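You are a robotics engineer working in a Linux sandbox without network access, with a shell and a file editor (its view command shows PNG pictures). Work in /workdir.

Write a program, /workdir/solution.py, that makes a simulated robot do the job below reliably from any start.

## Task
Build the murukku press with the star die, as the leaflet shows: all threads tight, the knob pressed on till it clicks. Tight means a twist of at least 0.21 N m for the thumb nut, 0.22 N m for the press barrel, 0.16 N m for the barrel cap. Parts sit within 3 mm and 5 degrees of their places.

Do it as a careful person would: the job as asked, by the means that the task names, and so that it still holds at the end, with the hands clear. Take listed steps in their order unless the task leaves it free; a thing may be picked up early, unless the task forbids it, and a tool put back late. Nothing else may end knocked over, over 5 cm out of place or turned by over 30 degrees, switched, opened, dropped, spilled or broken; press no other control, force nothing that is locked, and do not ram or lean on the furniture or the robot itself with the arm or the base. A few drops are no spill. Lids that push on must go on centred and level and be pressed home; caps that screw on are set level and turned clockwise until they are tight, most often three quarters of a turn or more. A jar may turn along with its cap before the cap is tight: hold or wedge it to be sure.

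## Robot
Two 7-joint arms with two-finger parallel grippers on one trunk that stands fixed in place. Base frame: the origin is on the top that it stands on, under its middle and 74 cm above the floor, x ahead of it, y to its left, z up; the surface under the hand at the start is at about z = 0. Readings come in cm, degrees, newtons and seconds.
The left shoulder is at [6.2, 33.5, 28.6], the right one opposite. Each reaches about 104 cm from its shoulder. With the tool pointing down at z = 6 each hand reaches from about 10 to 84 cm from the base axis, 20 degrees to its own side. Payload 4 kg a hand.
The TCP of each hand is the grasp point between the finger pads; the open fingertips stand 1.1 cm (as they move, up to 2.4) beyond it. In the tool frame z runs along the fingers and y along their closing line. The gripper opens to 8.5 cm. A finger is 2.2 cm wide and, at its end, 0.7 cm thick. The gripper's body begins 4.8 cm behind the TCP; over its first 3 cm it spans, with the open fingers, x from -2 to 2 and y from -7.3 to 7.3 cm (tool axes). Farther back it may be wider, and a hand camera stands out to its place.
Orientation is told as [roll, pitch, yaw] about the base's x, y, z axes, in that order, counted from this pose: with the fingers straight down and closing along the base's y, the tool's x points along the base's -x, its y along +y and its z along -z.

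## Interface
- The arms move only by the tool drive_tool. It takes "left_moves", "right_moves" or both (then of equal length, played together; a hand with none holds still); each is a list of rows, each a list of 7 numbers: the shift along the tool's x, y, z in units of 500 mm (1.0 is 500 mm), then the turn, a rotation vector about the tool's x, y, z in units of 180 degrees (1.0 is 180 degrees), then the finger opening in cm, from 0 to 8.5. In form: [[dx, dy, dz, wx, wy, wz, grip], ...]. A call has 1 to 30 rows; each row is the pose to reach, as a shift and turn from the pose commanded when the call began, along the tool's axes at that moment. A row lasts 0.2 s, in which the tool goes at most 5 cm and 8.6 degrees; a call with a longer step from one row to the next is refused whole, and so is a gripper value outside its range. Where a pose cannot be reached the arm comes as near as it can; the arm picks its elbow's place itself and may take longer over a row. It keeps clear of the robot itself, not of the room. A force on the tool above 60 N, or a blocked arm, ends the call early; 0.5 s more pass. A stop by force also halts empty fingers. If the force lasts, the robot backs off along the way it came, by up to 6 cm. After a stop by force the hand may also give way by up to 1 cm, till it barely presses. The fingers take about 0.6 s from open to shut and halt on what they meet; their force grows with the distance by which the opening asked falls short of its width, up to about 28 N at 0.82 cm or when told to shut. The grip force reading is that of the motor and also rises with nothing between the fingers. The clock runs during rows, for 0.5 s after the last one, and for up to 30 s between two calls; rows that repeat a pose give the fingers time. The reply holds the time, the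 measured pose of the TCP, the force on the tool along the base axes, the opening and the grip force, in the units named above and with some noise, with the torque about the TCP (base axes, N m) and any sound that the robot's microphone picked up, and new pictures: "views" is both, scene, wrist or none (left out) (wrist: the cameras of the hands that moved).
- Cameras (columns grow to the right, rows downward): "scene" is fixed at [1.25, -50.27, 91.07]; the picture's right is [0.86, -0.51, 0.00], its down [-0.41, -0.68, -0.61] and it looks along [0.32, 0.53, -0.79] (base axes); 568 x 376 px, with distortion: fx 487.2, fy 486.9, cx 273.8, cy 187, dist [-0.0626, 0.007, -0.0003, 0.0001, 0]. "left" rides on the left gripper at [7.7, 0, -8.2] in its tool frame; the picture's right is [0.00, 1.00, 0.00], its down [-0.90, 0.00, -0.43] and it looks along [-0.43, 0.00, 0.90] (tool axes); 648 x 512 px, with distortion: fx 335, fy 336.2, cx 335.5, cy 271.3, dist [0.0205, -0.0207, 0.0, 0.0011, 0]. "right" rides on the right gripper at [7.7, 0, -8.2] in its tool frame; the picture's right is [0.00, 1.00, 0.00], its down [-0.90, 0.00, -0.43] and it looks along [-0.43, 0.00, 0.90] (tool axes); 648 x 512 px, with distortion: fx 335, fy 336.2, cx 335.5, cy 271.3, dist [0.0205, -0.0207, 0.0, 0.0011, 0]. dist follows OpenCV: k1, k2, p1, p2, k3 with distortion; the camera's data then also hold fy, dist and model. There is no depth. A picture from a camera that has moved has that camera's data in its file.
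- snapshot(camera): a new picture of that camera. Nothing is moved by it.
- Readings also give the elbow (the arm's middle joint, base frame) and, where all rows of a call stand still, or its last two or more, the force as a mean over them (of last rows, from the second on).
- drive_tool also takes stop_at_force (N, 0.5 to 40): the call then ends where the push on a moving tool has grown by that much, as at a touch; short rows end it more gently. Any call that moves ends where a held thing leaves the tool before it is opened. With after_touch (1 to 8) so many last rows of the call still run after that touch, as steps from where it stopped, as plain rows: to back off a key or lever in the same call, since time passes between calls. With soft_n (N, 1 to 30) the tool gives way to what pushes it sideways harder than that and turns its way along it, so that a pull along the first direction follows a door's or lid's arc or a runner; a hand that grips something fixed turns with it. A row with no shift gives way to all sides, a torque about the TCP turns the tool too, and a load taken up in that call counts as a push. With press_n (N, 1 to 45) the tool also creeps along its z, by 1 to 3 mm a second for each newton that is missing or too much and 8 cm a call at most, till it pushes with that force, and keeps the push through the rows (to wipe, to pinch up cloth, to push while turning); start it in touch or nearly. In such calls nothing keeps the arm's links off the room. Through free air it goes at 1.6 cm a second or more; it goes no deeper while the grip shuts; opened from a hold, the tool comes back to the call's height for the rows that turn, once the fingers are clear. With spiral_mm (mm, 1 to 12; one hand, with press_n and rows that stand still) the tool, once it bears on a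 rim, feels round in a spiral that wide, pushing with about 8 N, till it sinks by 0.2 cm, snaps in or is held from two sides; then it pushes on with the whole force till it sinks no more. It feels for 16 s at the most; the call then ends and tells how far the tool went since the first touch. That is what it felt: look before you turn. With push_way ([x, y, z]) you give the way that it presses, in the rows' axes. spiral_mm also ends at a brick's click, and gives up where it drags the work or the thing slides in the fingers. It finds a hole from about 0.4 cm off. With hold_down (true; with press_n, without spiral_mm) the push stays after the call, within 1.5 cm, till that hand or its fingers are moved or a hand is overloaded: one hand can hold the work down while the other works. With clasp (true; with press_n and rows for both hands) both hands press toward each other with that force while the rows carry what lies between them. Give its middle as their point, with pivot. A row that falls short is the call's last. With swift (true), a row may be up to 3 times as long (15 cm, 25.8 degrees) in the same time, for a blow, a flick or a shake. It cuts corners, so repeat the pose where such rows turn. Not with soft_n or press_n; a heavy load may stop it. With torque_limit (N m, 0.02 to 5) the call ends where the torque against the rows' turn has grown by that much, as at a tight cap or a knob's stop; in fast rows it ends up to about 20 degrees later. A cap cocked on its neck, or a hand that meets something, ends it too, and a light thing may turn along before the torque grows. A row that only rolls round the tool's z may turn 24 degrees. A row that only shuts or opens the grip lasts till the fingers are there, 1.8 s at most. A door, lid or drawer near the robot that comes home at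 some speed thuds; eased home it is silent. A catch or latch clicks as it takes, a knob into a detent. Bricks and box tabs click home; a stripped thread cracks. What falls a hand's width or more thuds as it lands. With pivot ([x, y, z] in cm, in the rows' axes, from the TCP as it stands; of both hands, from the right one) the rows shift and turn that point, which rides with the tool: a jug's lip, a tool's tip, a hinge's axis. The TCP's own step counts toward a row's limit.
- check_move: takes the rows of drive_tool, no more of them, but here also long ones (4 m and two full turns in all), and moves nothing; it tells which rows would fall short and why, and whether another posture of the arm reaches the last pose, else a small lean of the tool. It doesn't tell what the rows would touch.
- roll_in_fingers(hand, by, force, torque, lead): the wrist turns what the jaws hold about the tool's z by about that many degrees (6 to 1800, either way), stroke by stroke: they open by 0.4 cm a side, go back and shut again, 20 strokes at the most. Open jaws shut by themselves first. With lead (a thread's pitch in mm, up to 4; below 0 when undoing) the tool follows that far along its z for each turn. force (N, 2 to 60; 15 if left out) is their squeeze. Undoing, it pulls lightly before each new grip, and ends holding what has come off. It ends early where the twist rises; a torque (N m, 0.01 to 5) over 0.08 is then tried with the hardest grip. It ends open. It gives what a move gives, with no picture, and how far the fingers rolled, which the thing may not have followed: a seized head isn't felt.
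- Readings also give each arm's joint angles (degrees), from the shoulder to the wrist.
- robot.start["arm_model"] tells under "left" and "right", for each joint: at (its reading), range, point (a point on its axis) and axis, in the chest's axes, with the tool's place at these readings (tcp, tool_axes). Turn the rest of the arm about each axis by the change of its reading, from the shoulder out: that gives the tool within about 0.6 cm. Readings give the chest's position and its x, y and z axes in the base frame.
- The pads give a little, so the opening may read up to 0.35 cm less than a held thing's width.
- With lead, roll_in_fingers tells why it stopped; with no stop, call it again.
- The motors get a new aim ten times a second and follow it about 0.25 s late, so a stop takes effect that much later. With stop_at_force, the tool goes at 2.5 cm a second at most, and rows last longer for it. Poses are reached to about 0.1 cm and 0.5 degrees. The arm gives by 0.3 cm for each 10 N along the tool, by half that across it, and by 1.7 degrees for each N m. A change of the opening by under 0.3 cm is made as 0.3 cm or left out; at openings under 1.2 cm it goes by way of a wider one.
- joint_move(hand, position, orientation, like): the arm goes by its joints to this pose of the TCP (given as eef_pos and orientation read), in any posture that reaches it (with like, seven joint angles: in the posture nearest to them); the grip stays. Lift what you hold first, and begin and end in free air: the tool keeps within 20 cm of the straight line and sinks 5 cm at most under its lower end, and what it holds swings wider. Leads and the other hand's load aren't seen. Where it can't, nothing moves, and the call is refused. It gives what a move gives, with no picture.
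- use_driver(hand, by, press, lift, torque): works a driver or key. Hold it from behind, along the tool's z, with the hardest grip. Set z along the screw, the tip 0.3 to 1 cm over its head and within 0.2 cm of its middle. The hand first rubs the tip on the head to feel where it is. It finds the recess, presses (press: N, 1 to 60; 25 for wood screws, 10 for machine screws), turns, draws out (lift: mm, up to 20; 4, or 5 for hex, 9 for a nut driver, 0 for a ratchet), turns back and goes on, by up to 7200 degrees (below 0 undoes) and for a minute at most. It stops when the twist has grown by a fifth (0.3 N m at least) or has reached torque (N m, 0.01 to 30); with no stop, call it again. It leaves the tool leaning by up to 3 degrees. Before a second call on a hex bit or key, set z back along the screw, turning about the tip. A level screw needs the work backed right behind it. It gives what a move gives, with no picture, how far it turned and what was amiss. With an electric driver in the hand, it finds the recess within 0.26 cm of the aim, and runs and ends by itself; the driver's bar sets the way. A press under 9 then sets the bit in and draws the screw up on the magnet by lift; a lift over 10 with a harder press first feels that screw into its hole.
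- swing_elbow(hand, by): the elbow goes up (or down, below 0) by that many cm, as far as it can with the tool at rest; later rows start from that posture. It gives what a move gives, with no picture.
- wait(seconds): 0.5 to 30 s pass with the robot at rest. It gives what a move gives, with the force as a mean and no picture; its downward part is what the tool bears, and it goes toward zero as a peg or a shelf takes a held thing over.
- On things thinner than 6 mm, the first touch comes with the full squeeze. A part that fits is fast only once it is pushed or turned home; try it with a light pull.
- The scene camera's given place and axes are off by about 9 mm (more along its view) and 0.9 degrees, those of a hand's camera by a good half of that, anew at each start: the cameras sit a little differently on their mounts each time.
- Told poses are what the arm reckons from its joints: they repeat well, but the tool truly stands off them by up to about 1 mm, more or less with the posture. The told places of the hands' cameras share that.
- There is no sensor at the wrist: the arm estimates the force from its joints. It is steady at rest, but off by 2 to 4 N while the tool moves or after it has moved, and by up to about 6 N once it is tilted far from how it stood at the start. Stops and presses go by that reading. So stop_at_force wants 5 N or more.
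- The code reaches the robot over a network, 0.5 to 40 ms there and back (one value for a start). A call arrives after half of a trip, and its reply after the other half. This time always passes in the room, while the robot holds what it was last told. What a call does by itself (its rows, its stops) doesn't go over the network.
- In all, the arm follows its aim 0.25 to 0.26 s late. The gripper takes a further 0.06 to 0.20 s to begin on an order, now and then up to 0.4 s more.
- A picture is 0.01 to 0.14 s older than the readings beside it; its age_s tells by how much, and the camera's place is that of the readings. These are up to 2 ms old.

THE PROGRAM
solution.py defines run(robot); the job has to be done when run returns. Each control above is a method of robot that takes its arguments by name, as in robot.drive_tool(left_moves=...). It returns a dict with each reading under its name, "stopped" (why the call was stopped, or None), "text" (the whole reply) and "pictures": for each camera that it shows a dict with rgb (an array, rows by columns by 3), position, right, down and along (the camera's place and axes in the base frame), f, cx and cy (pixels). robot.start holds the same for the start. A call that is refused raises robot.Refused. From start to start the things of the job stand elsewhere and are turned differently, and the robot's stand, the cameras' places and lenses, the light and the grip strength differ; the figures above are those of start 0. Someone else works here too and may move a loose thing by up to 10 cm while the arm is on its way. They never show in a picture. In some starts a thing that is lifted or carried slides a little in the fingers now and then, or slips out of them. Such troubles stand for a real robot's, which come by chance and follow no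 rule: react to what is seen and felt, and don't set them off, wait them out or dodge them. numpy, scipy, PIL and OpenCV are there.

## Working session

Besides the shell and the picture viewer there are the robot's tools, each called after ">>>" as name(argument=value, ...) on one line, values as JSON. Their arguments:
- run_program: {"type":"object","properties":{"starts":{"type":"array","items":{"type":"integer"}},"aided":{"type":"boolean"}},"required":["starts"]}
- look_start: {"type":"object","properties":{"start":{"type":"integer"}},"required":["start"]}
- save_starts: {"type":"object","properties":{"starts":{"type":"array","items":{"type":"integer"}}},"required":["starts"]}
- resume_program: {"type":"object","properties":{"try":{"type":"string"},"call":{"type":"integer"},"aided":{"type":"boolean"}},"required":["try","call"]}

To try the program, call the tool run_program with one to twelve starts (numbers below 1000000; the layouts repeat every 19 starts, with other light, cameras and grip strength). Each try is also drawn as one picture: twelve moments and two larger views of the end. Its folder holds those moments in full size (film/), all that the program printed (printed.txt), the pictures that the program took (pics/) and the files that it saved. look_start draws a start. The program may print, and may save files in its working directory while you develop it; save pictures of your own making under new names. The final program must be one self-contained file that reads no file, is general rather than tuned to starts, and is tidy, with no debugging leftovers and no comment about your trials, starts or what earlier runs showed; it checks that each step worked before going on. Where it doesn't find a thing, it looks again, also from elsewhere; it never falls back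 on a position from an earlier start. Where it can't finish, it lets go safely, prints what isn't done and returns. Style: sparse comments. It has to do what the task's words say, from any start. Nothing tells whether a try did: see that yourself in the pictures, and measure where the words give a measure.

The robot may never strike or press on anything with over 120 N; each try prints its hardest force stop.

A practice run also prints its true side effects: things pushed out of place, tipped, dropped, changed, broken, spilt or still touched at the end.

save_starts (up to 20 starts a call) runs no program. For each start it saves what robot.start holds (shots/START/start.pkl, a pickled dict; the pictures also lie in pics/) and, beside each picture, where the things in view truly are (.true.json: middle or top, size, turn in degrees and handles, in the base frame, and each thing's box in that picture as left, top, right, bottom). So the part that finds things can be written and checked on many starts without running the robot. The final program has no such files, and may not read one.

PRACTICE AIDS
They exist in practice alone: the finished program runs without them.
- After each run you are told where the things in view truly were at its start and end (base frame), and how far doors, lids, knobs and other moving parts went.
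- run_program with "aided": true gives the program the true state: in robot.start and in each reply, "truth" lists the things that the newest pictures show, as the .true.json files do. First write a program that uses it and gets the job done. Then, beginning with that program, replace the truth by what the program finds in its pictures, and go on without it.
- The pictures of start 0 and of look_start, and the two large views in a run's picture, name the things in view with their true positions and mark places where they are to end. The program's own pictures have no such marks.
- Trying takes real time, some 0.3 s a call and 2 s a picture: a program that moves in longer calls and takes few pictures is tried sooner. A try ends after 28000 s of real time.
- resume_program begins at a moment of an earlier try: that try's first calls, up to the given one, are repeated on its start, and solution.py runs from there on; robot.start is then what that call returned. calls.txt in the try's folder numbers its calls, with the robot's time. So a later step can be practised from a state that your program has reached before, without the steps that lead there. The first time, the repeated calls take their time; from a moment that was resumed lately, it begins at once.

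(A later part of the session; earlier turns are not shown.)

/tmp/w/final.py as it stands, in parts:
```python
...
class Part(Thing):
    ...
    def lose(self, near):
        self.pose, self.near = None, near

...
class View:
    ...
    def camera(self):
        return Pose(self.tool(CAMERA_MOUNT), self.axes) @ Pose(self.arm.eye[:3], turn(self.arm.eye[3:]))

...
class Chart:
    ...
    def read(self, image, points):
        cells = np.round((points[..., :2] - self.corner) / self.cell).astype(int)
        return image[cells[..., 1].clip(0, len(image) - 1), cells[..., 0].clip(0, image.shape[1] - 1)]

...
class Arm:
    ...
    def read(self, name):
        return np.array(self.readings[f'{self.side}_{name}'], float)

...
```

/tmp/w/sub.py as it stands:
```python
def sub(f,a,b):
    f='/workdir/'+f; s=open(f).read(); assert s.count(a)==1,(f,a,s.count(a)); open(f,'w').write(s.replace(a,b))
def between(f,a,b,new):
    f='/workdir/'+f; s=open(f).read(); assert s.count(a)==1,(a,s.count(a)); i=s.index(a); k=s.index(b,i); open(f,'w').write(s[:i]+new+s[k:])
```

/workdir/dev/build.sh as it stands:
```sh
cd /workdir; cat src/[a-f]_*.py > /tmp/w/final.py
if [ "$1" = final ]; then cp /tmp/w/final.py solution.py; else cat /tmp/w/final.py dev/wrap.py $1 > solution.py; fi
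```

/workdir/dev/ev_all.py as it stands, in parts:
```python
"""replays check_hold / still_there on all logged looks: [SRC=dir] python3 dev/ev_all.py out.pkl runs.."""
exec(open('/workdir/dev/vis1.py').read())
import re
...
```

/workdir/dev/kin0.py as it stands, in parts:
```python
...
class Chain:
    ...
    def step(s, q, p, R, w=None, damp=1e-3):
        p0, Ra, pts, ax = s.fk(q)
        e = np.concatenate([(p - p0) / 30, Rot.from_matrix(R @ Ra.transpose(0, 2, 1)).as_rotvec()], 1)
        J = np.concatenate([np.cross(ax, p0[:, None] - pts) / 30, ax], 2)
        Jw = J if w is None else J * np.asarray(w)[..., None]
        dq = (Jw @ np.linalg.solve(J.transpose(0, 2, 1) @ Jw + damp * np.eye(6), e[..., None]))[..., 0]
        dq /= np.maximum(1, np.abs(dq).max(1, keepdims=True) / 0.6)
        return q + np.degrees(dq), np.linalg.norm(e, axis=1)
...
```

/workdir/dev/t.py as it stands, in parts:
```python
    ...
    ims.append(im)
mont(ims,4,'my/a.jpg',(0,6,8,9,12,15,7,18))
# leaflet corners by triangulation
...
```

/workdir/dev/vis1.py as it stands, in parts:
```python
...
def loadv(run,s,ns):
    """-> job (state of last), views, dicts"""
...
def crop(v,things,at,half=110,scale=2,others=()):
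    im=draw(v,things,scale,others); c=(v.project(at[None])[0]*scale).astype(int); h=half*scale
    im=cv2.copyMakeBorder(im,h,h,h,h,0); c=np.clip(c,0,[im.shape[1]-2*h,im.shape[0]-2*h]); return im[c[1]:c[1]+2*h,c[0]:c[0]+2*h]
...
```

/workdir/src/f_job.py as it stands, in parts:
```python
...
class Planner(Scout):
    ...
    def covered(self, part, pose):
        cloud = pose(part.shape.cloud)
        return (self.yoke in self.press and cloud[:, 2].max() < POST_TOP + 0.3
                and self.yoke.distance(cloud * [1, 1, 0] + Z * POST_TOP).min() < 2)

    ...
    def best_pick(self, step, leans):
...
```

>>> run_program(starts=[81,82,83,88], aided=true)

```text
start 81: the program ran to its end; ended at 690 s after 320 calls; force stops 0; side effects: none; picture: runs/032_start81/film.png
truly, at the start (base frame, cm): press yoke middle [27.5, 15.0, 1.1], turned -18.0 degrees; star die middle [53.5, 10.0, 2.9], turned -90.0 degrees; plunger middle [37.1, -31.1, 6.1], turned 25.0 degrees; thumb nut middle [27.6, -6.2, 0.8], turned 149.0 degrees; thumb nut middle [46.3, 21.9, 0.8], turned 39.0 degrees; press barrel middle [45.6, -36.1, 2.4], turned -82.0 degrees; barrel cap middle [45.8, 6.8, 1.1], turned 178.0 degrees; plunger knob middle [53.2, -42.4, 2.0], turned -59.0 degrees; press leaflet middle [68.2, -11.5, 13.3], turned -89.0 degrees; noodle die middle [53.5, 18.0, 2.9], turned -90.0 degrees; die rest middle [53.5, 14.0, 1.3], turned -90.0 degrees; dough basin middle [55.0, 40.0, 4.1], turned -90.0 degrees
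truly, at the end (base frame, cm): press yoke middle [39.0, -10.0, 7.3], turned -90.0 degrees; star die middle [19.0, -10.1, 0.3], turned -123.0 degrees; plunger middle [37.1, -31.1, 6.1], turned 25.0 degrees; thumb nut middle [27.9, 4.9, 0.8], turned -45.0 degrees; press barrel middle [45.6, -36.1, 2.4], turned -82.0 degrees; barrel cap middle [36.9, 10.9, 1.1], turned 52.0 degrees; plunger knob middle [53.2, -42.4, 2.0], turned -59.0 degrees
thumb nut brought out
star die: it slipped from the fingers
star die brought out
cap brought out
The press is built.

start 82: the program ran to its end; ended at 601 s after 278 calls; force stops 0; side effects: none; picture: runs/032_start82/film.png
truly, at the start (base frame, cm): press yoke middle [24.1, 12.3, 1.1], turned -175.0 degrees; star die middle [51.3, 12.0, 2.9], turned -73.0 degrees; plunger middle [40.6, -24.1, 6.1], turned 121.0 degrees; thumb nut middle [54.7, -1.2, 0.8], turned -176.0 degrees; thumb nut middle [40.4, 8.1, 0.8], turned 4.0 degrees; press barrel middle [52.0, -11.2, 2.4], turned 24.0 degrees; barrel cap middle [24.2, -7.9, 1.1], turned -128.0 degrees; plunger knob middle [41.9, -45.0, 2.0], turned 141.0 degrees; noodle die middle [49.0, 19.7, 2.9], turned -73.0 degrees; die rest middle [50.2, 15.8, 1.3], turned -73.0 degrees; press leaflet middle [68.7, -8.3, 13.3], turned -87.0 degrees; dough basin middle [55.0, 40.0, 4.1], turned -90.0 degrees
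truly, at the end (base frame, cm): press yoke middle [39.1, -10.0, 7.3], turned 90.0 degrees; star die middle [52.0, -22.0, 0.3], turned -115.0 degrees; plunger middle [40.6, -24.1, 6.1], turned 121.0 degrees; thumb nut middle [28.0, 5.0, 0.8], turned -176.0 degrees; thumb nut middle [40.4, 8.1, 0.8], turned 4.0 degrees; press barrel middle [52.0, -11.2, 2.4], turned 24.0 degrees; barrel cap middle [22.0, -1.0, 1.1], turned -59.0 degrees; plunger knob middle [41.9, -45.0, 2.0], turned 141.0 degrees
thumb nut brought out
star die: it slipped from the fingers
star die brought out
cap brought out
The press is built.

start 83: the program ran to its end; ended at 224 s after 84 calls; force stops 0; side effects: press nut1 is still touched; picture: runs/032_start83/film.png
truly, at the start (base frame, cm): press yoke middle [30.2, 21.2, 1.1], turned -94.0 degrees; star die middle [64.4, 8.1, 2.9], turned -68.0 degrees; plunger middle [35.4, -32.1, 6.1], turned -21.0 degrees; thumb nut middle [30.9, -1.4, 0.8], turned -13.0 degrees; thumb nut middle [47.3, 20.7, 0.8], turned 54.0 degrees; press barrel middle [31.0, -15.1, 2.4], turned -102.0 degrees; barrel cap middle [41.7, 6.8, 1.1], turned 59.0 degrees; plunger knob middle [33.4, -24.1, 2.0], turned -121.0 degrees; press leaflet middle [59.9, -20.9, 13.3], turned -86.0 degrees; noodle die middle [61.4, 15.5, 2.9], turned -68.0 degrees; dough basin middle [55.0, 40.0, 4.1], turned -90.0 degrees; die rest middle [62.9, 11.8, 1.3], turned -68.0 degrees
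truly, at the end (base frame, cm): press yoke middle [39.1, -10.0, 7.3], turned -90.0 degrees; star die middle [64.4, 8.1, 2.9], turned -68.0 degrees; plunger middle [35.4, -32.1, 6.1], turned -21.0 degrees; thumb nut middle [30.9, -1.4, 0.8], turned -13.0 degrees; thumb nut middle [47.2, 20.6, 4.4], turned 54.0 degrees; press barrel middle [31.0, -15.1, 2.4], turned -102.0 degrees; barrel cap middle [41.7, 6.8, 1.1], turned 59.0 degrees; plunger knob middle [33.4, -24.1, 2.0], turned -121.0 degrees; noodle die middle [61.4, 15.5, 2.9], turned -68.0 degrees; die rest middle [62.9, 11.8, 1.3], turned -68.0 degrees; dough basin middle [55.0, 40.0, 4.1], turned -90.0 degrees; press leaflet middle [59.9, -20.9, 13.3], turned -86.0 degrees
yoke: it slipped from the fingers
no place under

start 88: the program ran to its end; ended at 950 s after 440 calls; force stops 0; side effects: none; picture: runs/032_start88/film.png
truly, at the start (base frame, cm): press yoke middle [26.1, 13.6, 1.1], turned -135.0 degrees; star die middle [52.0, 3.0, 2.9], turned -106.0 degrees; plunger middle [25.2, -23.4, 6.1], turned -32.0 degrees; thumb nut middle [45.7, -22.6, 0.8], turned 110.0 degrees; thumb nut middle [47.0, -4.9, 0.8], turned 155.0 degrees; press barrel middle [52.8, -13.2, 2.4], turned 28.0 degrees; barrel cap middle [15.6, -24.3, 1.1], turned -56.0 degrees; plunger knob middle [28.4, -6.8, 2.0], turned -25.0 degrees; noodle die middle [54.2, 10.7, 2.9], turned -106.0 degrees; die rest middle [53.1, 6.9, 1.3], turned -106.0 degrees; press leaflet middle [69.8, -20.7, 13.3], turned -91.0 degrees; dough basin middle [55.0, 40.0, 4.1], turned -90.0 degrees
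truly, at the end (base frame, cm): press yoke middle [39.0, -10.0, 7.3], turned -90.0 degrees; star die middle [39.4, -10.1, 1.9], turned -116.0 degrees; plunger middle [25.2, -23.4, 6.1], turned -32.0 degrees; thumb nut middle [45.7, -22.6, 0.8], turned 110.0 degrees; thumb nut middle [47.0, -4.9, 0.8], turned 155.0 degrees; press barrel middle [52.8, -13.2, 2.4], turned 28.0 degrees; barrel cap middle [40.0, 10.9, 1.1], turned -66.0 degrees; plunger knob middle [28.4, -6.8, 2.0], turned -25.0 degrees
thumb nut: no corner plan
thumb nut: no corner plan
thumb nut: no corner plan
thumb nut: no corner plan
thumb nut: no corner plan
thumb nut: no corner plan
thumb nut: no corner plan
thumb nut: no corner plan
thumb nut: no corner plan
FAILED thumb nut the thumb nut could not be handled
star die: there is no free way
star die: there is no free way
star die: there is no free way
star die: there is no free way
star die: there is no free way
star die: there is no free way
star die: it lies under the yoke
star die: it lies under the yoke
FAILED star die it lies under the yoke
cap: there is no free way
cap: there is no free way
cap: there is no free way
cap: there is no free way
cap: there is no free way
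cap: there is no free way
cap brought out
The press is built.
```

```bash
cd /workdir; f() { grep -v "^look.*peer" | sed -E 's/\[[ 0-9-]{20,}\]//; s/r[0-9]+ //' | cut -c1-190; }; for s in 81 82; do n=$(grep -n "PRINT star die: it slipped" runs/032_start$s/log.txt | cut -d: -f1); sed -n "$((n-14)),$((n+1))p" runs/032_start$s/log.txt | f; sed -n "$n,\$p" runs/032_start$s/log.txt | grep -m1 seek; echo; done; n=$(grep -n -m1 "PRINT star die: there is no free" runs/032_start88/log.txt | cut -d: -f1); sed -n "$((n-22)),$((n+22))p" runs/032_start88/log.txt | f
```

```text
===== place star die
  t331.9 r joint  [30.64 27.51  7.08] [ 12.3  15.8 -47. ] F [ 0.  -0.4  0. ] g 8.51   
  t334.1 r joint  [26.71 31.13  6.27] [ 11.5  31.8 -81.3] F [-0.2 -0.3  0.2] g 8.51   
  t336.2 r joint  [28.51 26.26  6.43] [   5.2   42.5 -120.3] F [-0.1  0.  -0.6] g 8.51   
  t338.4 r joint  [32.91 13.85 10.27] [  -0.4   55.9 -156.6] F [-1.5  0.2 -0.8] g 8.51   
  t339.5 r joint  [32.92 13.81  6.68] [  -0.3   55.9 -156.5] F [-1.6  0.6  0.3] g 8.51   
look 32 place [([40.1, 17.0, 0.3], 0)]
still_there True [40.08 16.93  0.26] 0 0.77
  t342.2 r drive  [34.54 14.44  5.55] [   0.    56.  -155.9] F [-0.8  0.  -0.6] g 5.72   
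  t345.1 r drive {'stop_at_force': 10} [39.08 16.46  2.27] [   0.   56. -156.] F [-2.1  0.4  0.8] g 5.72   
look 33 pick [([40.1, 17.0, 0.3], 0)]
still_there True [40.14 16.97  0.25] 0 0.63
  t348.1 r drive  [39.01 16.48  2.33] [   0.2   56.1 -155.8] F [-2.2  0.2  3. ] g 4.69   
  t348.8 r drive  [39.01 16.38  4.26] [   0.5   56.  -155.4] F [-0.9  1.1 -0.7] g 0.59  stopped in row 2 (right hand): the held thing left the tool; the commanded pose is now the measured on
PRINT star die: it slipped from the fingers
  t352.0 r drive  [39.03 16.4   4.22] [   0.4   56.1 -155.6] F [-0.4  1.  -0.2] g 5.72   
seek True [40.95 16.19  0.26] 0 0.97

  t328.0 r drive  [51.95 -0.98  2.14] [  -0.1    0.8 -112.7] F [ 0.4 -1.1  0.3] g 4.71   
  t329.1 r drive  [51.95 -0.98  2.13] [  -0.1    0.8 -112.7] F [ 0.3 -1.1  0. ] g 6.23   
  t330.8 r drive  [51.93 -1.06 10.27] [  -0.1    0.9 -112.7] F [ 1.2 -0.9  1.2] g 6.23   
  t331.7 r drive  [51.91 -1.06 10.15] [  -0.1    0.9 -112.7] F [ 1.4 -1.2  0.6] g 8.51   
===== place star die
  t343.7 r joint  [47.28  5.17  6.71] [  0.2  56.  127.4] F [-0.7 -1.  -0.9] g 8.51   
look 32 place [([51.9, -1.0, 0.3], 0)]
still_there True [51.88 -0.94  0.26] 0 0.81
  t346.4 r drive  [48.17  3.9   5.61] [  0.2  55.9 127.3] F [ 1.2 -1.7  0.1] g 5.73   
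  t349.5 r drive {'stop_at_force': 10} [51.16 -0.01  2.25] [  0.3  56.  127.4] F [ 0.9 -0.4  0. ] g 5.73   
look 33 pick [([51.9, -1.0, 0.3], 0)]
still_there True [51.89 -1.    0.27] 0 0.78
  t352.6 r drive  [51.23  0.    2.3 ] [  0.   56.  127.2] F [0.5 0.9 0.5] g 4.65   
  t353.5 r drive  [51.15 -0.13  4.57] [ -0.2  56.1 127.1] F [ 0.5  0.6 -1.2] g 0.0  stopped in row 3 (right hand): the held thing left the tool; the commanded pose is now the measured one 
PRINT star die: it slipped from the fingers
  t356.6 r drive  [51.15 -0.13  4.56] [ -0.3  56.1 127. ] F [ 0.7  0.6 -0.9] g 5.68   
seek True [53.88 -0.55  0.26] 0 0.96

  t216.2 l drive  [40.02  7.9   3.12] [ -0.3   0.9 -90.6] F [-0.2 -0.2  0.1] g 4.72   
  t219.4 l drive {'stop_at_force': 7} [40.02  7.88  2.16] [ -0.2   0.9 -90.6] F [0.4 1.2 0.7] g 4.72  stopped in row 11 (left hand): the force on the tool changed by as much as was asked; th
  t220.1 l drive  [40.03  7.88  2.16] [ -0.2   0.9 -90.6] F [0.4 1.3 0.6] g 4.72   
  t221.1 l drive  [39.95  7.83  2.14] [ -0.2   0.9 -90.6] F [ 0.6  1.1 -0.4] g 6.25   
  t223.0 l drive  [40.01  7.7  10.2 ] [ -0.2   0.9 -90.6] F [-0.6 -0.4 -1.9] g 6.25   
  t223.9 l drive  [40.01  7.7  10.19] [ -0.2   0.9 -90.6] F [-0.5 -0.3 -1.9] g 8.53   
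===== place star die
  t228.2 l joint  [40.04  7.67 15.2 ] [ -0.2   0.9 -90.6] F [-1.1 -0.2 -2. ] g 8.53   
  t230.8 l joint  [ 35.6  -10.47  13.6 ] [  15.8  -18.  -117.7] F [ 0.3  0.1 -0.3] g 8.53   
  t233.3 l joint  [ 34.69 -16.57  13.47] [  35.7   -8.6 -133.5] F [0.8 0.1 0.5] g 8.53   
  t235.9 l joint  [34.94 -9.74 12.26] [  37.1   21.7 -137.9] F [ 1.  -2.8  0.8] g 8.53   
  t238.3 l joint  [32.49  6.1  15.17] [  -0.3   56.  -166.2] F [ 0.8 -3.2  1.3] g 8.53   
  t239.9 l joint  [32.48  6.03  6.66] [  -0.2   56.1 -166.1] F [ 0.1 -0.6  1.7] g 8.53   
look 20 place [([40.0, 7.8, 0.3], 0)]
still_there True [39.99  7.87  0.26] 0 0.78
  t242.6 l drive  [33.99  6.36  5.58] [  -0.2   56.  -166.1] F [ 0.1 -0.5  0.8] g 5.72   
  t245.7 l drive {'stop_at_force': 10} [38.93  7.54  2.29] [  -0.2   56.  -166.1] F [-1.9 -0.3  2.4] g 5.72   
look 21 pick [([40.0, 7.8, 0.3], 0)]
still_there True [40.    7.86  0.27] 0 0.72
  t248.7 l drive  [38.93  7.53  2.28] [  -0.1   56.  -166.1] F [-2.  -0.4  2.6] g 4.67   
  t249.8 l drive  [38.83  7.59  5.83] [  -0.1   55.9 -166. ] F [ 0.8 -0.7  0.4] g 4.67   
UNDER 0.5 [39.47 -9.94  1.58]
PRINT star die: there is no free way
  t258.2 l joint  [38.87  7.7   5.56] [  -0.2   56.  -166.2] F [-0.2 -0.5  0.9] g 4.67   
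look 22 put_down [([40.0, 7.9, 3.6], 0)]
hold star die [ 0.12 -0.01 -0.11] [0.  0.  0.1] 0.81
  t260.4 l drive  [38.92  7.66  3.14] [  -0.1   56.  -166. ] F [ 0.7 -0.1  1.2] g 4.67   
  t263.3 l drive {'stop_at_force': 7} [38.92  7.71  2.24] [  -0.1   56.  -166.1] F [-0.2 -0.2  3. ] g 4.67  stopped in row 11 (left hand): the force on the tool changed by as much as was ask
  t264.1 l drive  [38.92  7.71  2.24] [  -0.1   56.  -166.1] F [ 0.  -0.5  2.8] g 4.67   
  t265.0 l drive  [38.92  7.71  2.24] [  -0.1   56.  -166.1] F [ 0.1 -0.1  2.6] g 6.2   
  t266.9 l drive  [32.5   6.07  6.78] [  -0.1   56.  -166.1] F [ 1.4 -0.8  0.4] g 6.2   
  t268.1 l drive  [32.51  6.07  6.78] [  -0.1   56.  -166.1] F [ 1.4 -0.9  0.6] g 8.47   
  t271.1 l joint  [32.51  6.08  6.78] [  -0.1   56.  -166. ] F [ 1.7 -0.9  0.5] g 8.47   
look 23 place [([40.1, 8.0, 0.3], 0)]
still_there True [40.03  7.98  0.26] 0 0.77
  t273.9 l drive  [34.06  6.5   5.62] [  -0.1   56.  -165.9] F [ 0.4 -1.2  1.2] g 5.67   
  t276.8 l drive {'stop_at_force': 10} [38.88  7.69  2.2 ] [  -0.2   56.  -165.9] F [-0.7 -0.6  1.6] g 5.67   
look 24 pick [([40.1, 8.0, 0.3], 0)]
still_there True [40.01  8.    0.27] 0 0.74
  t279.8 l drive  [38.87  7.67  2.23] [  -0.2   56.  -166. ] F [-0.3 -0.9  1.9] g 4.67   
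  t281.0 l drive  [38.88  7.73  5.85] [  -0.2   55.9 -166. ] F [-0.4 -1.7 -1.5] g 4.67   
UNDER 0.5 [39.47 -9.94  1.58]
PRINT star die: there is no free way
  t291.0 l joint  [38.8   7.65  5.55] [  -0.2   56.  -166. ] F [ 0.6 -1.2  0.1] g 4.67   
look 25 put_down [([40.0, 7.9, 3.6], 0)]
```

```bash
cd /workdir; export OMP_NUM_THREADS=1 OPENBLAS_NUM_THREADS=1; python3 - <<'E'
exec(open('dev/sub.py').read())
between('src/f_job.py','        for tight, leans in ((False, (0, 20, 40))',"        step.part.lose(step.part.middle)\n        raise Covered",'''        covered = self.covered(step.part, step.part.pose)
        for tight, leans in ((False, (0, 20, 40)), (True, (0, 7, 13, 20, 30, 40, 48, 56, 64))):
            self.room.tight = tight
            found = self.best_pick(step, leans)
            if found and not (covered and self.setbacks > 4):
                return found
''')
E
grep -n -A12 "def plan" src/f_job.py; grep -h "^look" runs/023_start57/log.txt | sed -n 13,32p | cut -c1-100; grep -l -E "star die" runs/0*/log.txt | wc -l; for f in runs/0[12]*/log.txt; do awk -v f=$f '/^===== /{d=($0 ~ /star die/)} d&&/^look.*, 1[5-8][0-9]\)/{print f, $0}' $f; done | head
```

```text
404:    def plan(self, step):
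405-        """How to take the part, as (cost, arm, posture, pose of the part, grasp, gaps)."""
406-        covered = self.covered(step.part, step.part.pose)
407-        for tight, leans in ((False, (0, 20, 40)), (True, (0, 7, 13, 20, 30, 40, 48, 56, 64))):
408-            self.room.tight = tight
409-            found = self.best_pick(step, leans)
410-            if found and not (covered and self.setbacks > 4):
411-                return found
412-        step.part.lose(step.part.middle)
413-        raise Covered('it lies under the yoke') if covered else Trouble('no hand can get at it')
414-
415-
416-class Job(Planner):
look 13 peer [([54.0, 9.8, 3.6], 90)]
look 14 peer [([54.0, 9.8, 3.6], 90)]
look 15 peer [([54.0, 9.8, 3.6], 90)]
look 16 fetch [([54.0, 9.8, 3.6], 90)]
look 17 pick [([54.0, 9.8, 3.6], 90)]
look 18 peer [([41.8, 14.5, 0.3], 0)]
look 19 peer [([41.8, 14.5, 0.3], 0)]
look 20 peer [([41.8, 14.5, 0.3], 0)]
look 21 fetch [([41.8, 14.5, 0.3], 0)]
look 22 pick [([41.8, 14.5, 0.3], 0)]
look 23 lower [([38.9, -10.1, 11.1], 0)]
look 24 confirm [([39.0, -9.9, 7.4], 0)]
look 25 fetch [([53.4, -14.7, 2.4], 90)]
look 26 pick [([53.4, -14.7, 2.4], 90)]
look 27 hand_over [([45.0, -30.2, 8.1], 135)]
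look 28 lower [([39.0, -10.0, 14.6], 180)]
look 29 confirm [([39.0, -9.9, 11.3], 180)]
look 30 fetch [([58.6, -43.1, 6.1], 0)]
look 31 pick [([58.6, -43.1, 6.1], 0)]
look 32 lower [([39.1, -10.0, 23.7], 0)]
92
```

```bash
cd /workdir; export OMP_NUM_THREADS=1 OPENBLAS_NUM_THREADS=1; python3 - <<'E'
exec(open('dev/vis1.py').read())
ims=[]
for run,n in [(23,13),(23,14),(23,15),(23,16),(23,17),(21,30),(21,31),(21,33),(21,35),(21,39),(23,21),(23,22)]:
    j,vs,ds=loadv(run,57,[n]); t=[t for t in ds[0]['truth'] if 'star' in t['name']]
    if not t: continue
    c=np.array(t[0]['centre']); d=np.linalg.norm(vs[0].camera.p-c); h=int(335*3.6/d)
    im=cv2.resize(crop(vs[0],[],c,h,4),(300,300)); cv2.putText(im,f"{run}/{n} {t[0]['tilt']}",(3,14),0,.5,(0,0,255)); ims.append(im)
while len(ims)%4: ims.append(ims[0]*0)
cv2.imwrite('my/a.jpg',np.vstack([np.hstack(ims[i:i+4]) for i in range(0,len(ims),4)]))
E
```

```text
(no output)
```

View /workdir/my/a.jpg

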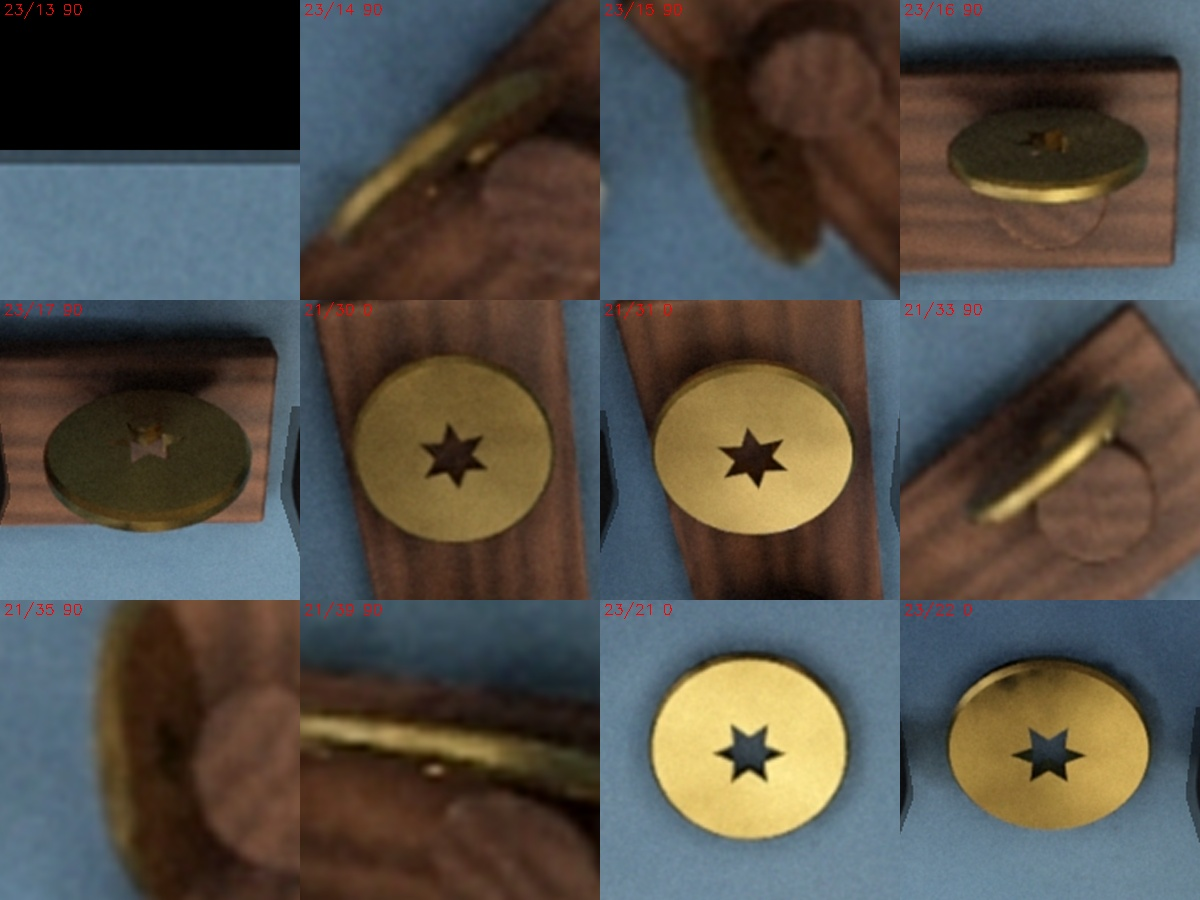

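```bash
cd /workdir; bash dev/build.sh; rm -rf /tmp/w/src_033; cp -r src /tmp/w/src_033
```

```text
(no output)
```

>>> run_program(starts=[92,93,94,95,96,97,98,99,100,101,102,103], aided=true)

```text
start 92: the program ran to its end; ended at 1325 s after 386 calls; force stops 0; side effects: none; picture: runs/033_start92/film.png
truly, at the start (base frame, cm): press yoke middle [4.8, 13.6, 1.1], turned 141.0 degrees; star die middle [38.5, 30.0, 2.9], turned -90.0 degrees; plunger middle [23.0, -14.3, 6.1], turned -135.0 degrees; thumb nut middle [38.3, 11.3, 0.8], turned -44.0 degrees; thumb nut middle [20.2, 27.5, 0.8], turned 45.0 degrees; press barrel middle [12.7, -2.1, 2.4], turned -167.0 degrees; barrel cap middle [34.9, -6.9, 1.1], turned -64.0 degrees; plunger knob middle [44.6, -18.8, 2.0], turned 131.0 degrees; press leaflet middle [54.1, 11.7, 13.3], turned -90.0 degrees; noodle die middle [38.5, 38.0, 2.9], turned -90.0 degrees; die rest middle [38.5, 34.0, 1.3], turned -90.0 degrees; dough basin middle [40.0, 60.0, 4.1], turned -90.0 degrees; murukku tray middle [40.0, -40.0, 1.1], turned -2.0 degrees
truly, at the end (base frame, cm): press yoke middle [24.0, 10.0, 7.3], turned 90.0 degrees; plunger middle [23.9, 10.0, 13.7], turned -130.0 degrees; thumb nut middle [24.0, 3.0, 8.1], turned -48.0 degrees; thumb nut middle [24.0, 17.0, 8.1], turned 170.0 degrees; press barrel middle [24.0, 10.0, 11.3], turned -178.0 degrees; barrel cap middle [24.0, 10.0, 15.2], turned 130.0 degrees; plunger knob middle [23.9, 10.0, 20.4], turned 131.0 degrees
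thumb nut: stopped (right hand): the held thing left the tool; the commanded pose is now the measured one
barrel: stopped (left hand): the held thing left the tool; the commanded pose is now the measured one
The press is built.

start 93: the program ran to its end; ended at 1611 s after 444 calls; force stops 0; side effects: none; picture: runs/033_start93/film.png
truly, at the start (base frame, cm): press yoke middle [5.1, 14.4, 1.1], turned -86.0 degrees; star die middle [29.0, 24.6, 2.9], turned -109.0 degrees; plunger middle [35.6, -19.9, 6.1], turned 70.0 degrees; thumb nut middle [35.3, 2.7, 0.8], turned -152.0 degrees; thumb nut middle [12.9, 22.3, 0.8], turned -36.0 degrees; press barrel middle [33.3, -10.3, 2.4], turned -176.0 degrees; barrel cap middle [8.7, -15.3, 1.1], turned 147.0 degrees; plunger knob middle [21.5, -20.6, 2.0], turned -30.0 degrees; noodle die middle [31.6, 32.1, 2.9], turned -109.0 degrees; press leaflet middle [53.9, 5.9, 13.3], turned -90.0 degrees; die rest middle [30.3, 28.3, 1.3], turned -109.0 degrees; dough basin middle [40.0, 55.0, 4.1], turned -90.0 degrees; murukku tray middle [40.0, -45.0, 1.1], turned -2.0 degrees
truly, at the end (base frame, cm): press yoke middle [24.0, 5.0, 7.3], turned -90.0 degrees; plunger middle [24.0, 4.9, 13.7], turned 129.0 degrees; thumb nut middle [24.0, 12.0, 8.1], turned -107.0 degrees; thumb nut middle [24.0, -2.0, 8.1], turned -101.0 degrees; press barrel middle [24.0, 5.0, 11.3], turned -94.0 degrees; barrel cap middle [24.0, 5.0, 15.2], turned 63.0 degrees; plunger knob middle [24.0, 4.9, 20.4], turned -32.0 degrees
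cap: it meets no thread
The press is built.

start 94: the program ran to its end; ended at 1562 s after 420 calls; force stops 0; side effects: none; picture: runs/033_start94/film.png
truly, at the start (base frame, cm): press yoke middle [63.1, -3.1, 1.1], turned -176.0 degrees; star die middle [59.7, -16.1, 2.9], turned -174.0 degrees; plunger middle [24.4, -15.3, 6.1], turned -108.0 degrees; thumb nut middle [19.6, 6.1, 0.8], turned 50.0 degrees; thumb nut middle [47.1, 18.1, 0.8], turned 84.0 degrees; press barrel middle [2.1, -11.7, 2.4], turned 116.0 degrees; barrel cap middle [38.8, -18.4, 1.1], turned 26.0 degrees; plunger knob middle [13.5, -17.2, 2.0], turned -70.0 degrees; press leaflet middle [34.6, -35.0, 13.3], turned 180.0 degrees; die rest middle [63.7, -15.7, 1.3], turned -174.0 degrees; noodle die middle [67.7, -15.3, 2.9], turned -174.0 degrees
truly, at the end (base frame, cm): press yoke middle [35.0, -4.0, 7.3], turned 180.0 degrees; plunger middle [35.0, -4.0, 13.7], turned -108.0 degrees; thumb nut middle [28.0, -4.0, 8.1], turned 17.0 degrees; thumb nut middle [42.0, -4.0, 8.1], turned -169.0 degrees; press barrel middle [35.0, -4.0, 11.3], turned -171.0 degrees; barrel cap middle [35.0, -4.0, 15.2], turned 172.0 degrees; plunger knob middle [35.0, -4.0, 20.4], turned -40.0 degrees; press leaflet middle [34.6, -35.0, 13.3], turned 180.0 degrees
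cap: it meets no thread
The press is built.

start 95: the program ran to its end; ended at 1310 s after 388 calls; force stops 0; side effects: none; picture: runs/033_start95/film.png
truly, at the start (base frame, cm): press yoke middle [30.5, 21.7, 1.1], turned -46.0 degrees; star die middle [53.9, 9.8, 2.9], turned -90.0 degrees; plunger middle [58.6, -43.1, 6.1], turned 67.0 degrees; thumb nut middle [43.5, 16.9, 0.8], turned 69.0 degrees; thumb nut middle [50.5, -2.3, 0.8], turned 18.0 degrees; press barrel middle [53.4, -14.7, 2.4], turned -88.0 degrees; barrel cap middle [29.7, -15.1, 1.1], turned 81.0 degrees; plunger knob middle [41.5, -38.1, 2.0], turned 154.0 degrees; noodle die middle [53.9, 17.8, 2.9], turned -90.0 degrees; die rest middle [53.9, 13.8, 1.3], turned -90.0 degrees; press leaflet middle [68.4, -10.9, 13.3], turned -91.0 degrees; murukku tray middle [55.0, -60.0, 1.1], turned -2.0 degrees; dough basin middle [55.0, 40.0, 4.1], turned -90.0 degrees
truly, at the end (base frame, cm): press yoke middle [38.9, -10.0, 7.3], turned -90.0 degrees; star die middle [39.3, -10.2, 8.0], turned -92.0 degrees; plunger middle [58.6, -43.1, 6.1], turned 67.0 degrees; thumb nut middle [39.0, -3.0, 8.1], turned -23.0 degrees; thumb nut middle [39.0, -17.0, 8.1], turned -170.0 degrees; press barrel middle [53.4, -14.7, 2.4], turned -88.0 degrees; barrel cap middle [29.7, -15.1, 1.1], turned 81.0 degrees; plunger knob middle [41.5, -38.1, 2.0], turned 154.0 degrees
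thumb nut: stopped (left hand): the held thing left the tool; the commanded pose is now the measured one
star die: stopped (left hand): the held thing left the tool; the commanded pose is now the measured one
star die: it is not home
star die: it is not home
star die: it is not home
star die: the fingers missed it
star die: the fingers missed it
star die: no hand can get at it
star die: it is not home
star die: it is not home
Stopped: the star die could not be handled. Not fitted: star die, barrel, plunger, cap, knob.

start 96: the program ran to its end; ended at 1694 s after 474 calls; force stops 0; side effects: none; picture: runs/033_start96/film.png
truly, at the start (base frame, cm): press yoke middle [18.7, 40.5, 1.1], turned -62.0 degrees; star die middle [41.9, 34.2, 2.9], turned -71.0 degrees; plunger middle [25.6, -7.6, 6.1], turned -121.0 degrees; thumb nut middle [19.1, 19.7, 0.8], turned -56.0 degrees; thumb nut middle [39.6, 24.9, 0.8], turned 108.0 degrees; press barrel middle [39.0, 14.7, 2.4], turned 140.0 degrees; barrel cap middle [44.3, -0.6, 1.1], turned 52.0 degrees; plunger knob middle [16.7, 3.3, 2.0], turned 117.0 degrees; noodle die middle [39.3, 41.7, 2.9], turned -71.0 degrees; die rest middle [40.6, 38.0, 1.3], turned -71.0 degrees; press leaflet middle [60.0, 28.1, 13.3], turned -90.0 degrees; dough basin middle [45.0, 70.0, 4.1], turned -90.0 degrees
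truly, at the end (base frame, cm): press yoke middle [29.1, 20.0, 7.3], turned -90.0 degrees; plunger middle [29.0, 20.1, 13.7], turned -91.0 degrees; thumb nut middle [29.0, 27.0, 8.1], turned -3.0 degrees; thumb nut middle [29.0, 13.0, 8.1], turned 123.0 degrees; press barrel middle [29.1, 20.0, 11.3], turned 174.0 degrees; barrel cap middle [29.1, 20.0, 15.2], turned -137.0 degrees; plunger knob middle [29.0, 20.1, 20.4], turned 112.0 degrees
cap: it meets no thread
The press is built.

start 97: the program ran to its end; ended at 1635 s after 427 calls; force stops 0; side effects: none; picture: runs/033_start97/film.png
truly, at the start (base frame, cm): press yoke middle [39.0, 42.1, 1.1], turned 29.0 degrees; star die middle [53.5, 40.0, 2.9], turned -90.0 degrees; plunger middle [25.6, 4.1, 6.1], turned 61.0 degrees; thumb nut middle [53.3, 27.1, 0.8], turned 117.0 degrees; thumb nut middle [25.7, 52.6, 0.8], turned -50.0 degrees; press barrel middle [48.1, 12.7, 2.4], turned 170.0 degrees; barrel cap middle [43.7, -2.4, 1.1], turned 39.0 degrees; plunger knob middle [25.4, 22.8, 2.0], turned -122.0 degrees; noodle die middle [53.5, 48.0, 2.9], turned -90.0 degrees; die rest middle [53.5, 44.0, 1.3], turned -90.0 degrees; dough basin middle [55.0, 70.0, 4.1], turned -90.0 degrees; press leaflet middle [69.1, 23.2, 13.3], turned -91.0 degrees
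truly, at the end (base frame, cm): press yoke middle [39.0, 20.0, 7.3], turned -90.0 degrees; plunger middle [39.1, 20.0, 13.7], turned 31.0 degrees; thumb nut middle [39.0, 13.0, 8.1], turned 173.0 degrees; thumb nut middle [39.0, 27.0, 8.1], turned -62.0 degrees; press barrel middle [39.0, 20.0, 11.3], turned -179.0 degrees; barrel cap middle [39.0, 20.0, 15.2], turned 177.0 degrees; plunger knob middle [39.1, 20.0, 20.4], turned -152.0 degrees
cap: it meets no thread
The press is built.

start 98: the program ran to its end; ended at 1600 s after 433 calls; force stops 0; side effects: none; picture: runs/033_start98/film.png
truly, at the start (base frame, cm): press yoke middle [23.8, 12.9, 1.1], turned -177.0 degrees; star die middle [53.6, 7.9, 2.9], turned -79.0 degrees; plunger middle [49.8, -8.9, 6.1], turned -117.0 degrees; thumb nut middle [52.7, -2.3, 0.8], turned 142.0 degrees; thumb nut middle [39.4, 15.9, 0.8], turned 85.0 degrees; press barrel middle [41.0, -27.6, 2.4], turned 28.0 degrees; barrel cap middle [24.2, -6.6, 1.1], turned -76.0 degrees; plunger knob middle [47.2, -38.9, 2.0], turned 59.0 degrees; noodle die middle [52.1, 15.7, 2.9], turned -79.0 degrees; die rest middle [52.8, 11.8, 1.3], turned -79.0 degrees; press leaflet middle [68.5, -16.8, 13.3], turned -90.0 degrees; dough basin middle [55.0, 40.0, 4.1], turned -90.0 degrees
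truly, at the end (base frame, cm): press yoke middle [39.0, -9.9, 7.3], turned 90.0 degrees; plunger middle [39.0, -10.0, 13.7], turned -147.0 degrees; thumb nut middle [39.0, -17.0, 8.1], turned 163.0 degrees; thumb nut middle [39.0, -3.0, 8.1], turned 175.0 degrees; press barrel middle [39.0, -9.9, 11.3], turned 173.0 degrees; barrel cap middle [39.0, -9.9, 15.2], turned 140.0 degrees; plunger knob middle [39.0, -10.0, 20.4], turned 117.0 degrees
thumb nut: it slipped from the fingers
cap: it meets no thread
The press is built.

start 99: the program ran to its end; ended at 1070 s after 289 calls; force stops 0; side effects: none; picture: runs/033_start99/film.png
truly, at the start (base frame, cm): press yoke middle [32.9, 17.0, 1.1], turned -103.0 degrees; star die middle [61.4, 9.1, 2.9], turned -83.0 degrees; plunger middle [49.6, -16.7, 6.1], turned -148.0 degrees; thumb nut middle [37.6, 3.6, 0.8], turned 29.0 degrees; thumb nut middle [45.6, 13.7, 0.8], turned 46.0 degrees; press barrel middle [51.1, -35.3, 2.4], turned 120.0 degrees; barrel cap middle [25.6, 0.6, 1.1], turned -31.0 degrees; plunger knob middle [22.3, -11.8, 2.0], turned 82.0 degrees; dough basin middle [55.0, 40.0, 4.1], turned -90.0 degrees; noodle die middle [60.4, 17.0, 2.9], turned -83.0 degrees; die rest middle [60.9, 13.1, 1.3], turned -83.0 degrees; press leaflet middle [69.0, -17.6, 13.3], turned -89.0 degrees
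truly, at the end (base frame, cm): press yoke middle [39.0, -10.0, 7.3], turned -90.0 degrees; plunger middle [39.0, -10.1, 13.7], turned -146.0 degrees; thumb nut middle [39.0, -3.0, 8.1], turned 140.0 degrees; thumb nut middle [39.0, -17.0, 8.1], turned -16.0 degrees; press barrel middle [39.0, -10.0, 11.3], turned -132.0 degrees; barrel cap middle [39.0, -10.0, 15.2], turned 93.0 degrees; plunger knob middle [39.0, -10.1, 20.4], turned 82.0 degrees
The press is built.

start 100: the program ran to its end; ended at 1114 s after 300 calls; force stops 0; side effects: none; picture: runs/033_start100/film.png
truly, at the start (base frame, cm): press yoke middle [27.5, 15.0, 1.1], turned -18.0 degrees; star die middle [53.5, 10.0, 2.9], turned -90.0 degrees; plunger middle [37.1, -31.1, 6.1], turned 25.0 degrees; thumb nut middle [27.6, -6.2, 0.8], turned 149.0 degrees; thumb nut middle [46.3, 21.9, 0.8], turned 39.0 degrees; press barrel middle [45.6, -36.1, 2.4], turned -82.0 degrees; barrel cap middle [45.8, 6.8, 1.1], turned 178.0 degrees; plunger knob middle [53.2, -42.4, 2.0], turned -59.0 degrees; noodle die middle [53.5, 18.0, 2.9], turned -90.0 degrees; die rest middle [53.5, 14.0, 1.3], turned -90.0 degrees; dough basin middle [55.0, 40.0, 4.1], turned -90.0 degrees; press leaflet middle [68.2, -11.5, 13.3], turned -89.0 degrees
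truly, at the end (base frame, cm): press yoke middle [39.0, -10.0, 7.3], turned -90.0 degrees; star die middle [39.0, -10.0, 7.3], turned -117.0 degrees; plunger middle [39.0, -10.0, 13.7], turned 88.0 degrees; thumb nut middle [39.0, -3.0, 8.1], turned 137.0 degrees; thumb nut middle [39.0, -17.0, 8.1], turned 38.0 degrees; press barrel middle [39.0, -10.0, 11.3], turned -132.0 degrees; barrel cap middle [39.0, -10.0, 15.2], turned 172.0 degrees; plunger knob middle [39.0, -10.0, 20.4], turned -29.0 degrees
The press is built.

start 101: the program ran to its end; ended at 1078 s after 285 calls; force stops 0; side effects: none; picture: runs/033_start101/film.png
truly, at the start (base frame, cm): press yoke middle [24.1, 12.3, 1.1], turned -175.0 degrees; star die middle [51.3, 12.0, 2.9], turned -73.0 degrees; plunger middle [40.6, -24.1, 6.1], turned 121.0 degrees; thumb nut middle [54.7, -1.2, 0.8], turned -176.0 degrees; thumb nut middle [40.4, 8.1, 0.8], turned 4.0 degrees; press barrel middle [52.0, -11.2, 2.4], turned 24.0 degrees; barrel cap middle [24.2, -7.9, 1.1], turned -128.0 degrees; plunger knob middle [41.9, -45.0, 2.0], turned 141.0 degrees; noodle die middle [49.0, 19.7, 2.9], turned -73.0 degrees; die rest middle [50.2, 15.8, 1.3], turned -73.0 degrees; press leaflet middle [68.7, -8.3, 13.3], turned -87.0 degrees; dough basin middle [55.0, 40.0, 4.1], turned -90.0 degrees
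truly, at the end (base frame, cm): press yoke middle [39.1, -10.1, 7.3], turned -90.0 degrees; plunger middle [39.1, -10.1, 13.7], turned 153.0 degrees; thumb nut middle [39.0, -17.0, 8.1], turned 16.0 degrees; press barrel middle [39.1, -10.1, 11.3], turned 167.0 degrees; barrel cap middle [39.1, -10.1, 15.2], turned -10.0 degrees; plunger knob middle [39.1, -10.1, 20.4], turned -129.0 degrees
The press is built.

start 102: the program ran to its end; ended at 1111 s after 302 calls; force stops 0; side effects: none; picture: runs/033_start102/film.png
truly, at the start (base frame, cm): press yoke middle [30.2, 21.2, 1.1], turned -94.0 degrees; star die middle [64.4, 8.1, 2.9], turned -68.0 degrees; plunger middle [35.4, -32.1, 6.1], turned -21.0 degrees; thumb nut middle [30.9, -1.4, 0.8], turned -13.0 degrees; thumb nut middle [47.3, 20.7, 0.8], turned 54.0 degrees; press barrel middle [31.0, -15.1, 2.4], turned -102.0 degrees; barrel cap middle [41.7, 6.8, 1.1], turned 59.0 degrees; plunger knob middle [33.4, -24.1, 2.0], turned -121.0 degrees; press leaflet middle [59.9, -20.9, 13.3], turned -86.0 degrees; noodle die middle [61.4, 15.5, 2.9], turned -68.0 degrees
truly, at the end (base frame, cm): press yoke middle [39.0, -10.0, 7.3], turned -90.0 degrees; star die middle [39.0, -10.0, 7.3], turned -7.0 degrees; plunger middle [39.1, -10.0, 13.7], turned -22.0 degrees; thumb nut middle [39.0, -17.0, 8.1], turned -27.0 degrees; thumb nut middle [39.0, -3.0, 8.1], turned 81.0 degrees; press barrel middle [39.0, -10.0, 11.3], turned -162.0 degrees; barrel cap middle [39.0, -10.0, 15.2], turned 57.0 degrees; plunger knob middle [39.1, -10.0, 20.4], turned -62.0 degrees
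The press is built.

start 103: the program ran to its end; ended at 1153 s after 327 calls; force stops 0; side effects: none; picture: runs/033_start103/film.png
truly, at the start (base frame, cm): press yoke middle [19.4, 12.7, 1.1], turned 50.0 degrees; star die middle [43.3, 5.0, 2.9], turned -77.0 degrees; plunger middle [34.0, -34.5, 6.1], turned 149.0 degrees; thumb nut middle [16.0, -10.8, 0.8], turned 24.0 degrees; thumb nut middle [37.6, 21.7, 0.8], turned -92.0 degrees; press barrel middle [20.4, -23.7, 2.4], turned -124.0 degrees; barrel cap middle [42.2, -24.5, 1.1], turned -142.0 degrees; plunger knob middle [24.5, -41.3, 2.0], turned -33.0 degrees; press leaflet middle [59.4, -8.2, 13.3], turned -89.0 degrees; noodle die middle [41.5, 12.8, 2.9], turned -77.0 degrees; die rest middle [42.4, 8.9, 1.3], turned -77.0 degrees; murukku tray middle [45.0, -60.0, 1.1], turned -2.0 degrees
truly, at the end (base frame, cm): press yoke middle [29.0, -10.0, 7.3], turned 90.0 degrees; plunger middle [29.0, -10.0, 13.7], turned -120.0 degrees; thumb nut middle [29.0, -3.0, 8.1], turned 42.0 degrees; thumb nut middle [29.0, -17.0, 8.1], turned 176.0 degrees; press barrel middle [29.0, -10.0, 11.3], turned -160.0 degrees; barrel cap middle [29.0, -10.0, 15.2], turned -80.0 degrees; plunger knob middle [29.0, -10.0, 20.4], turned 87.0 degrees
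The press is built.
```

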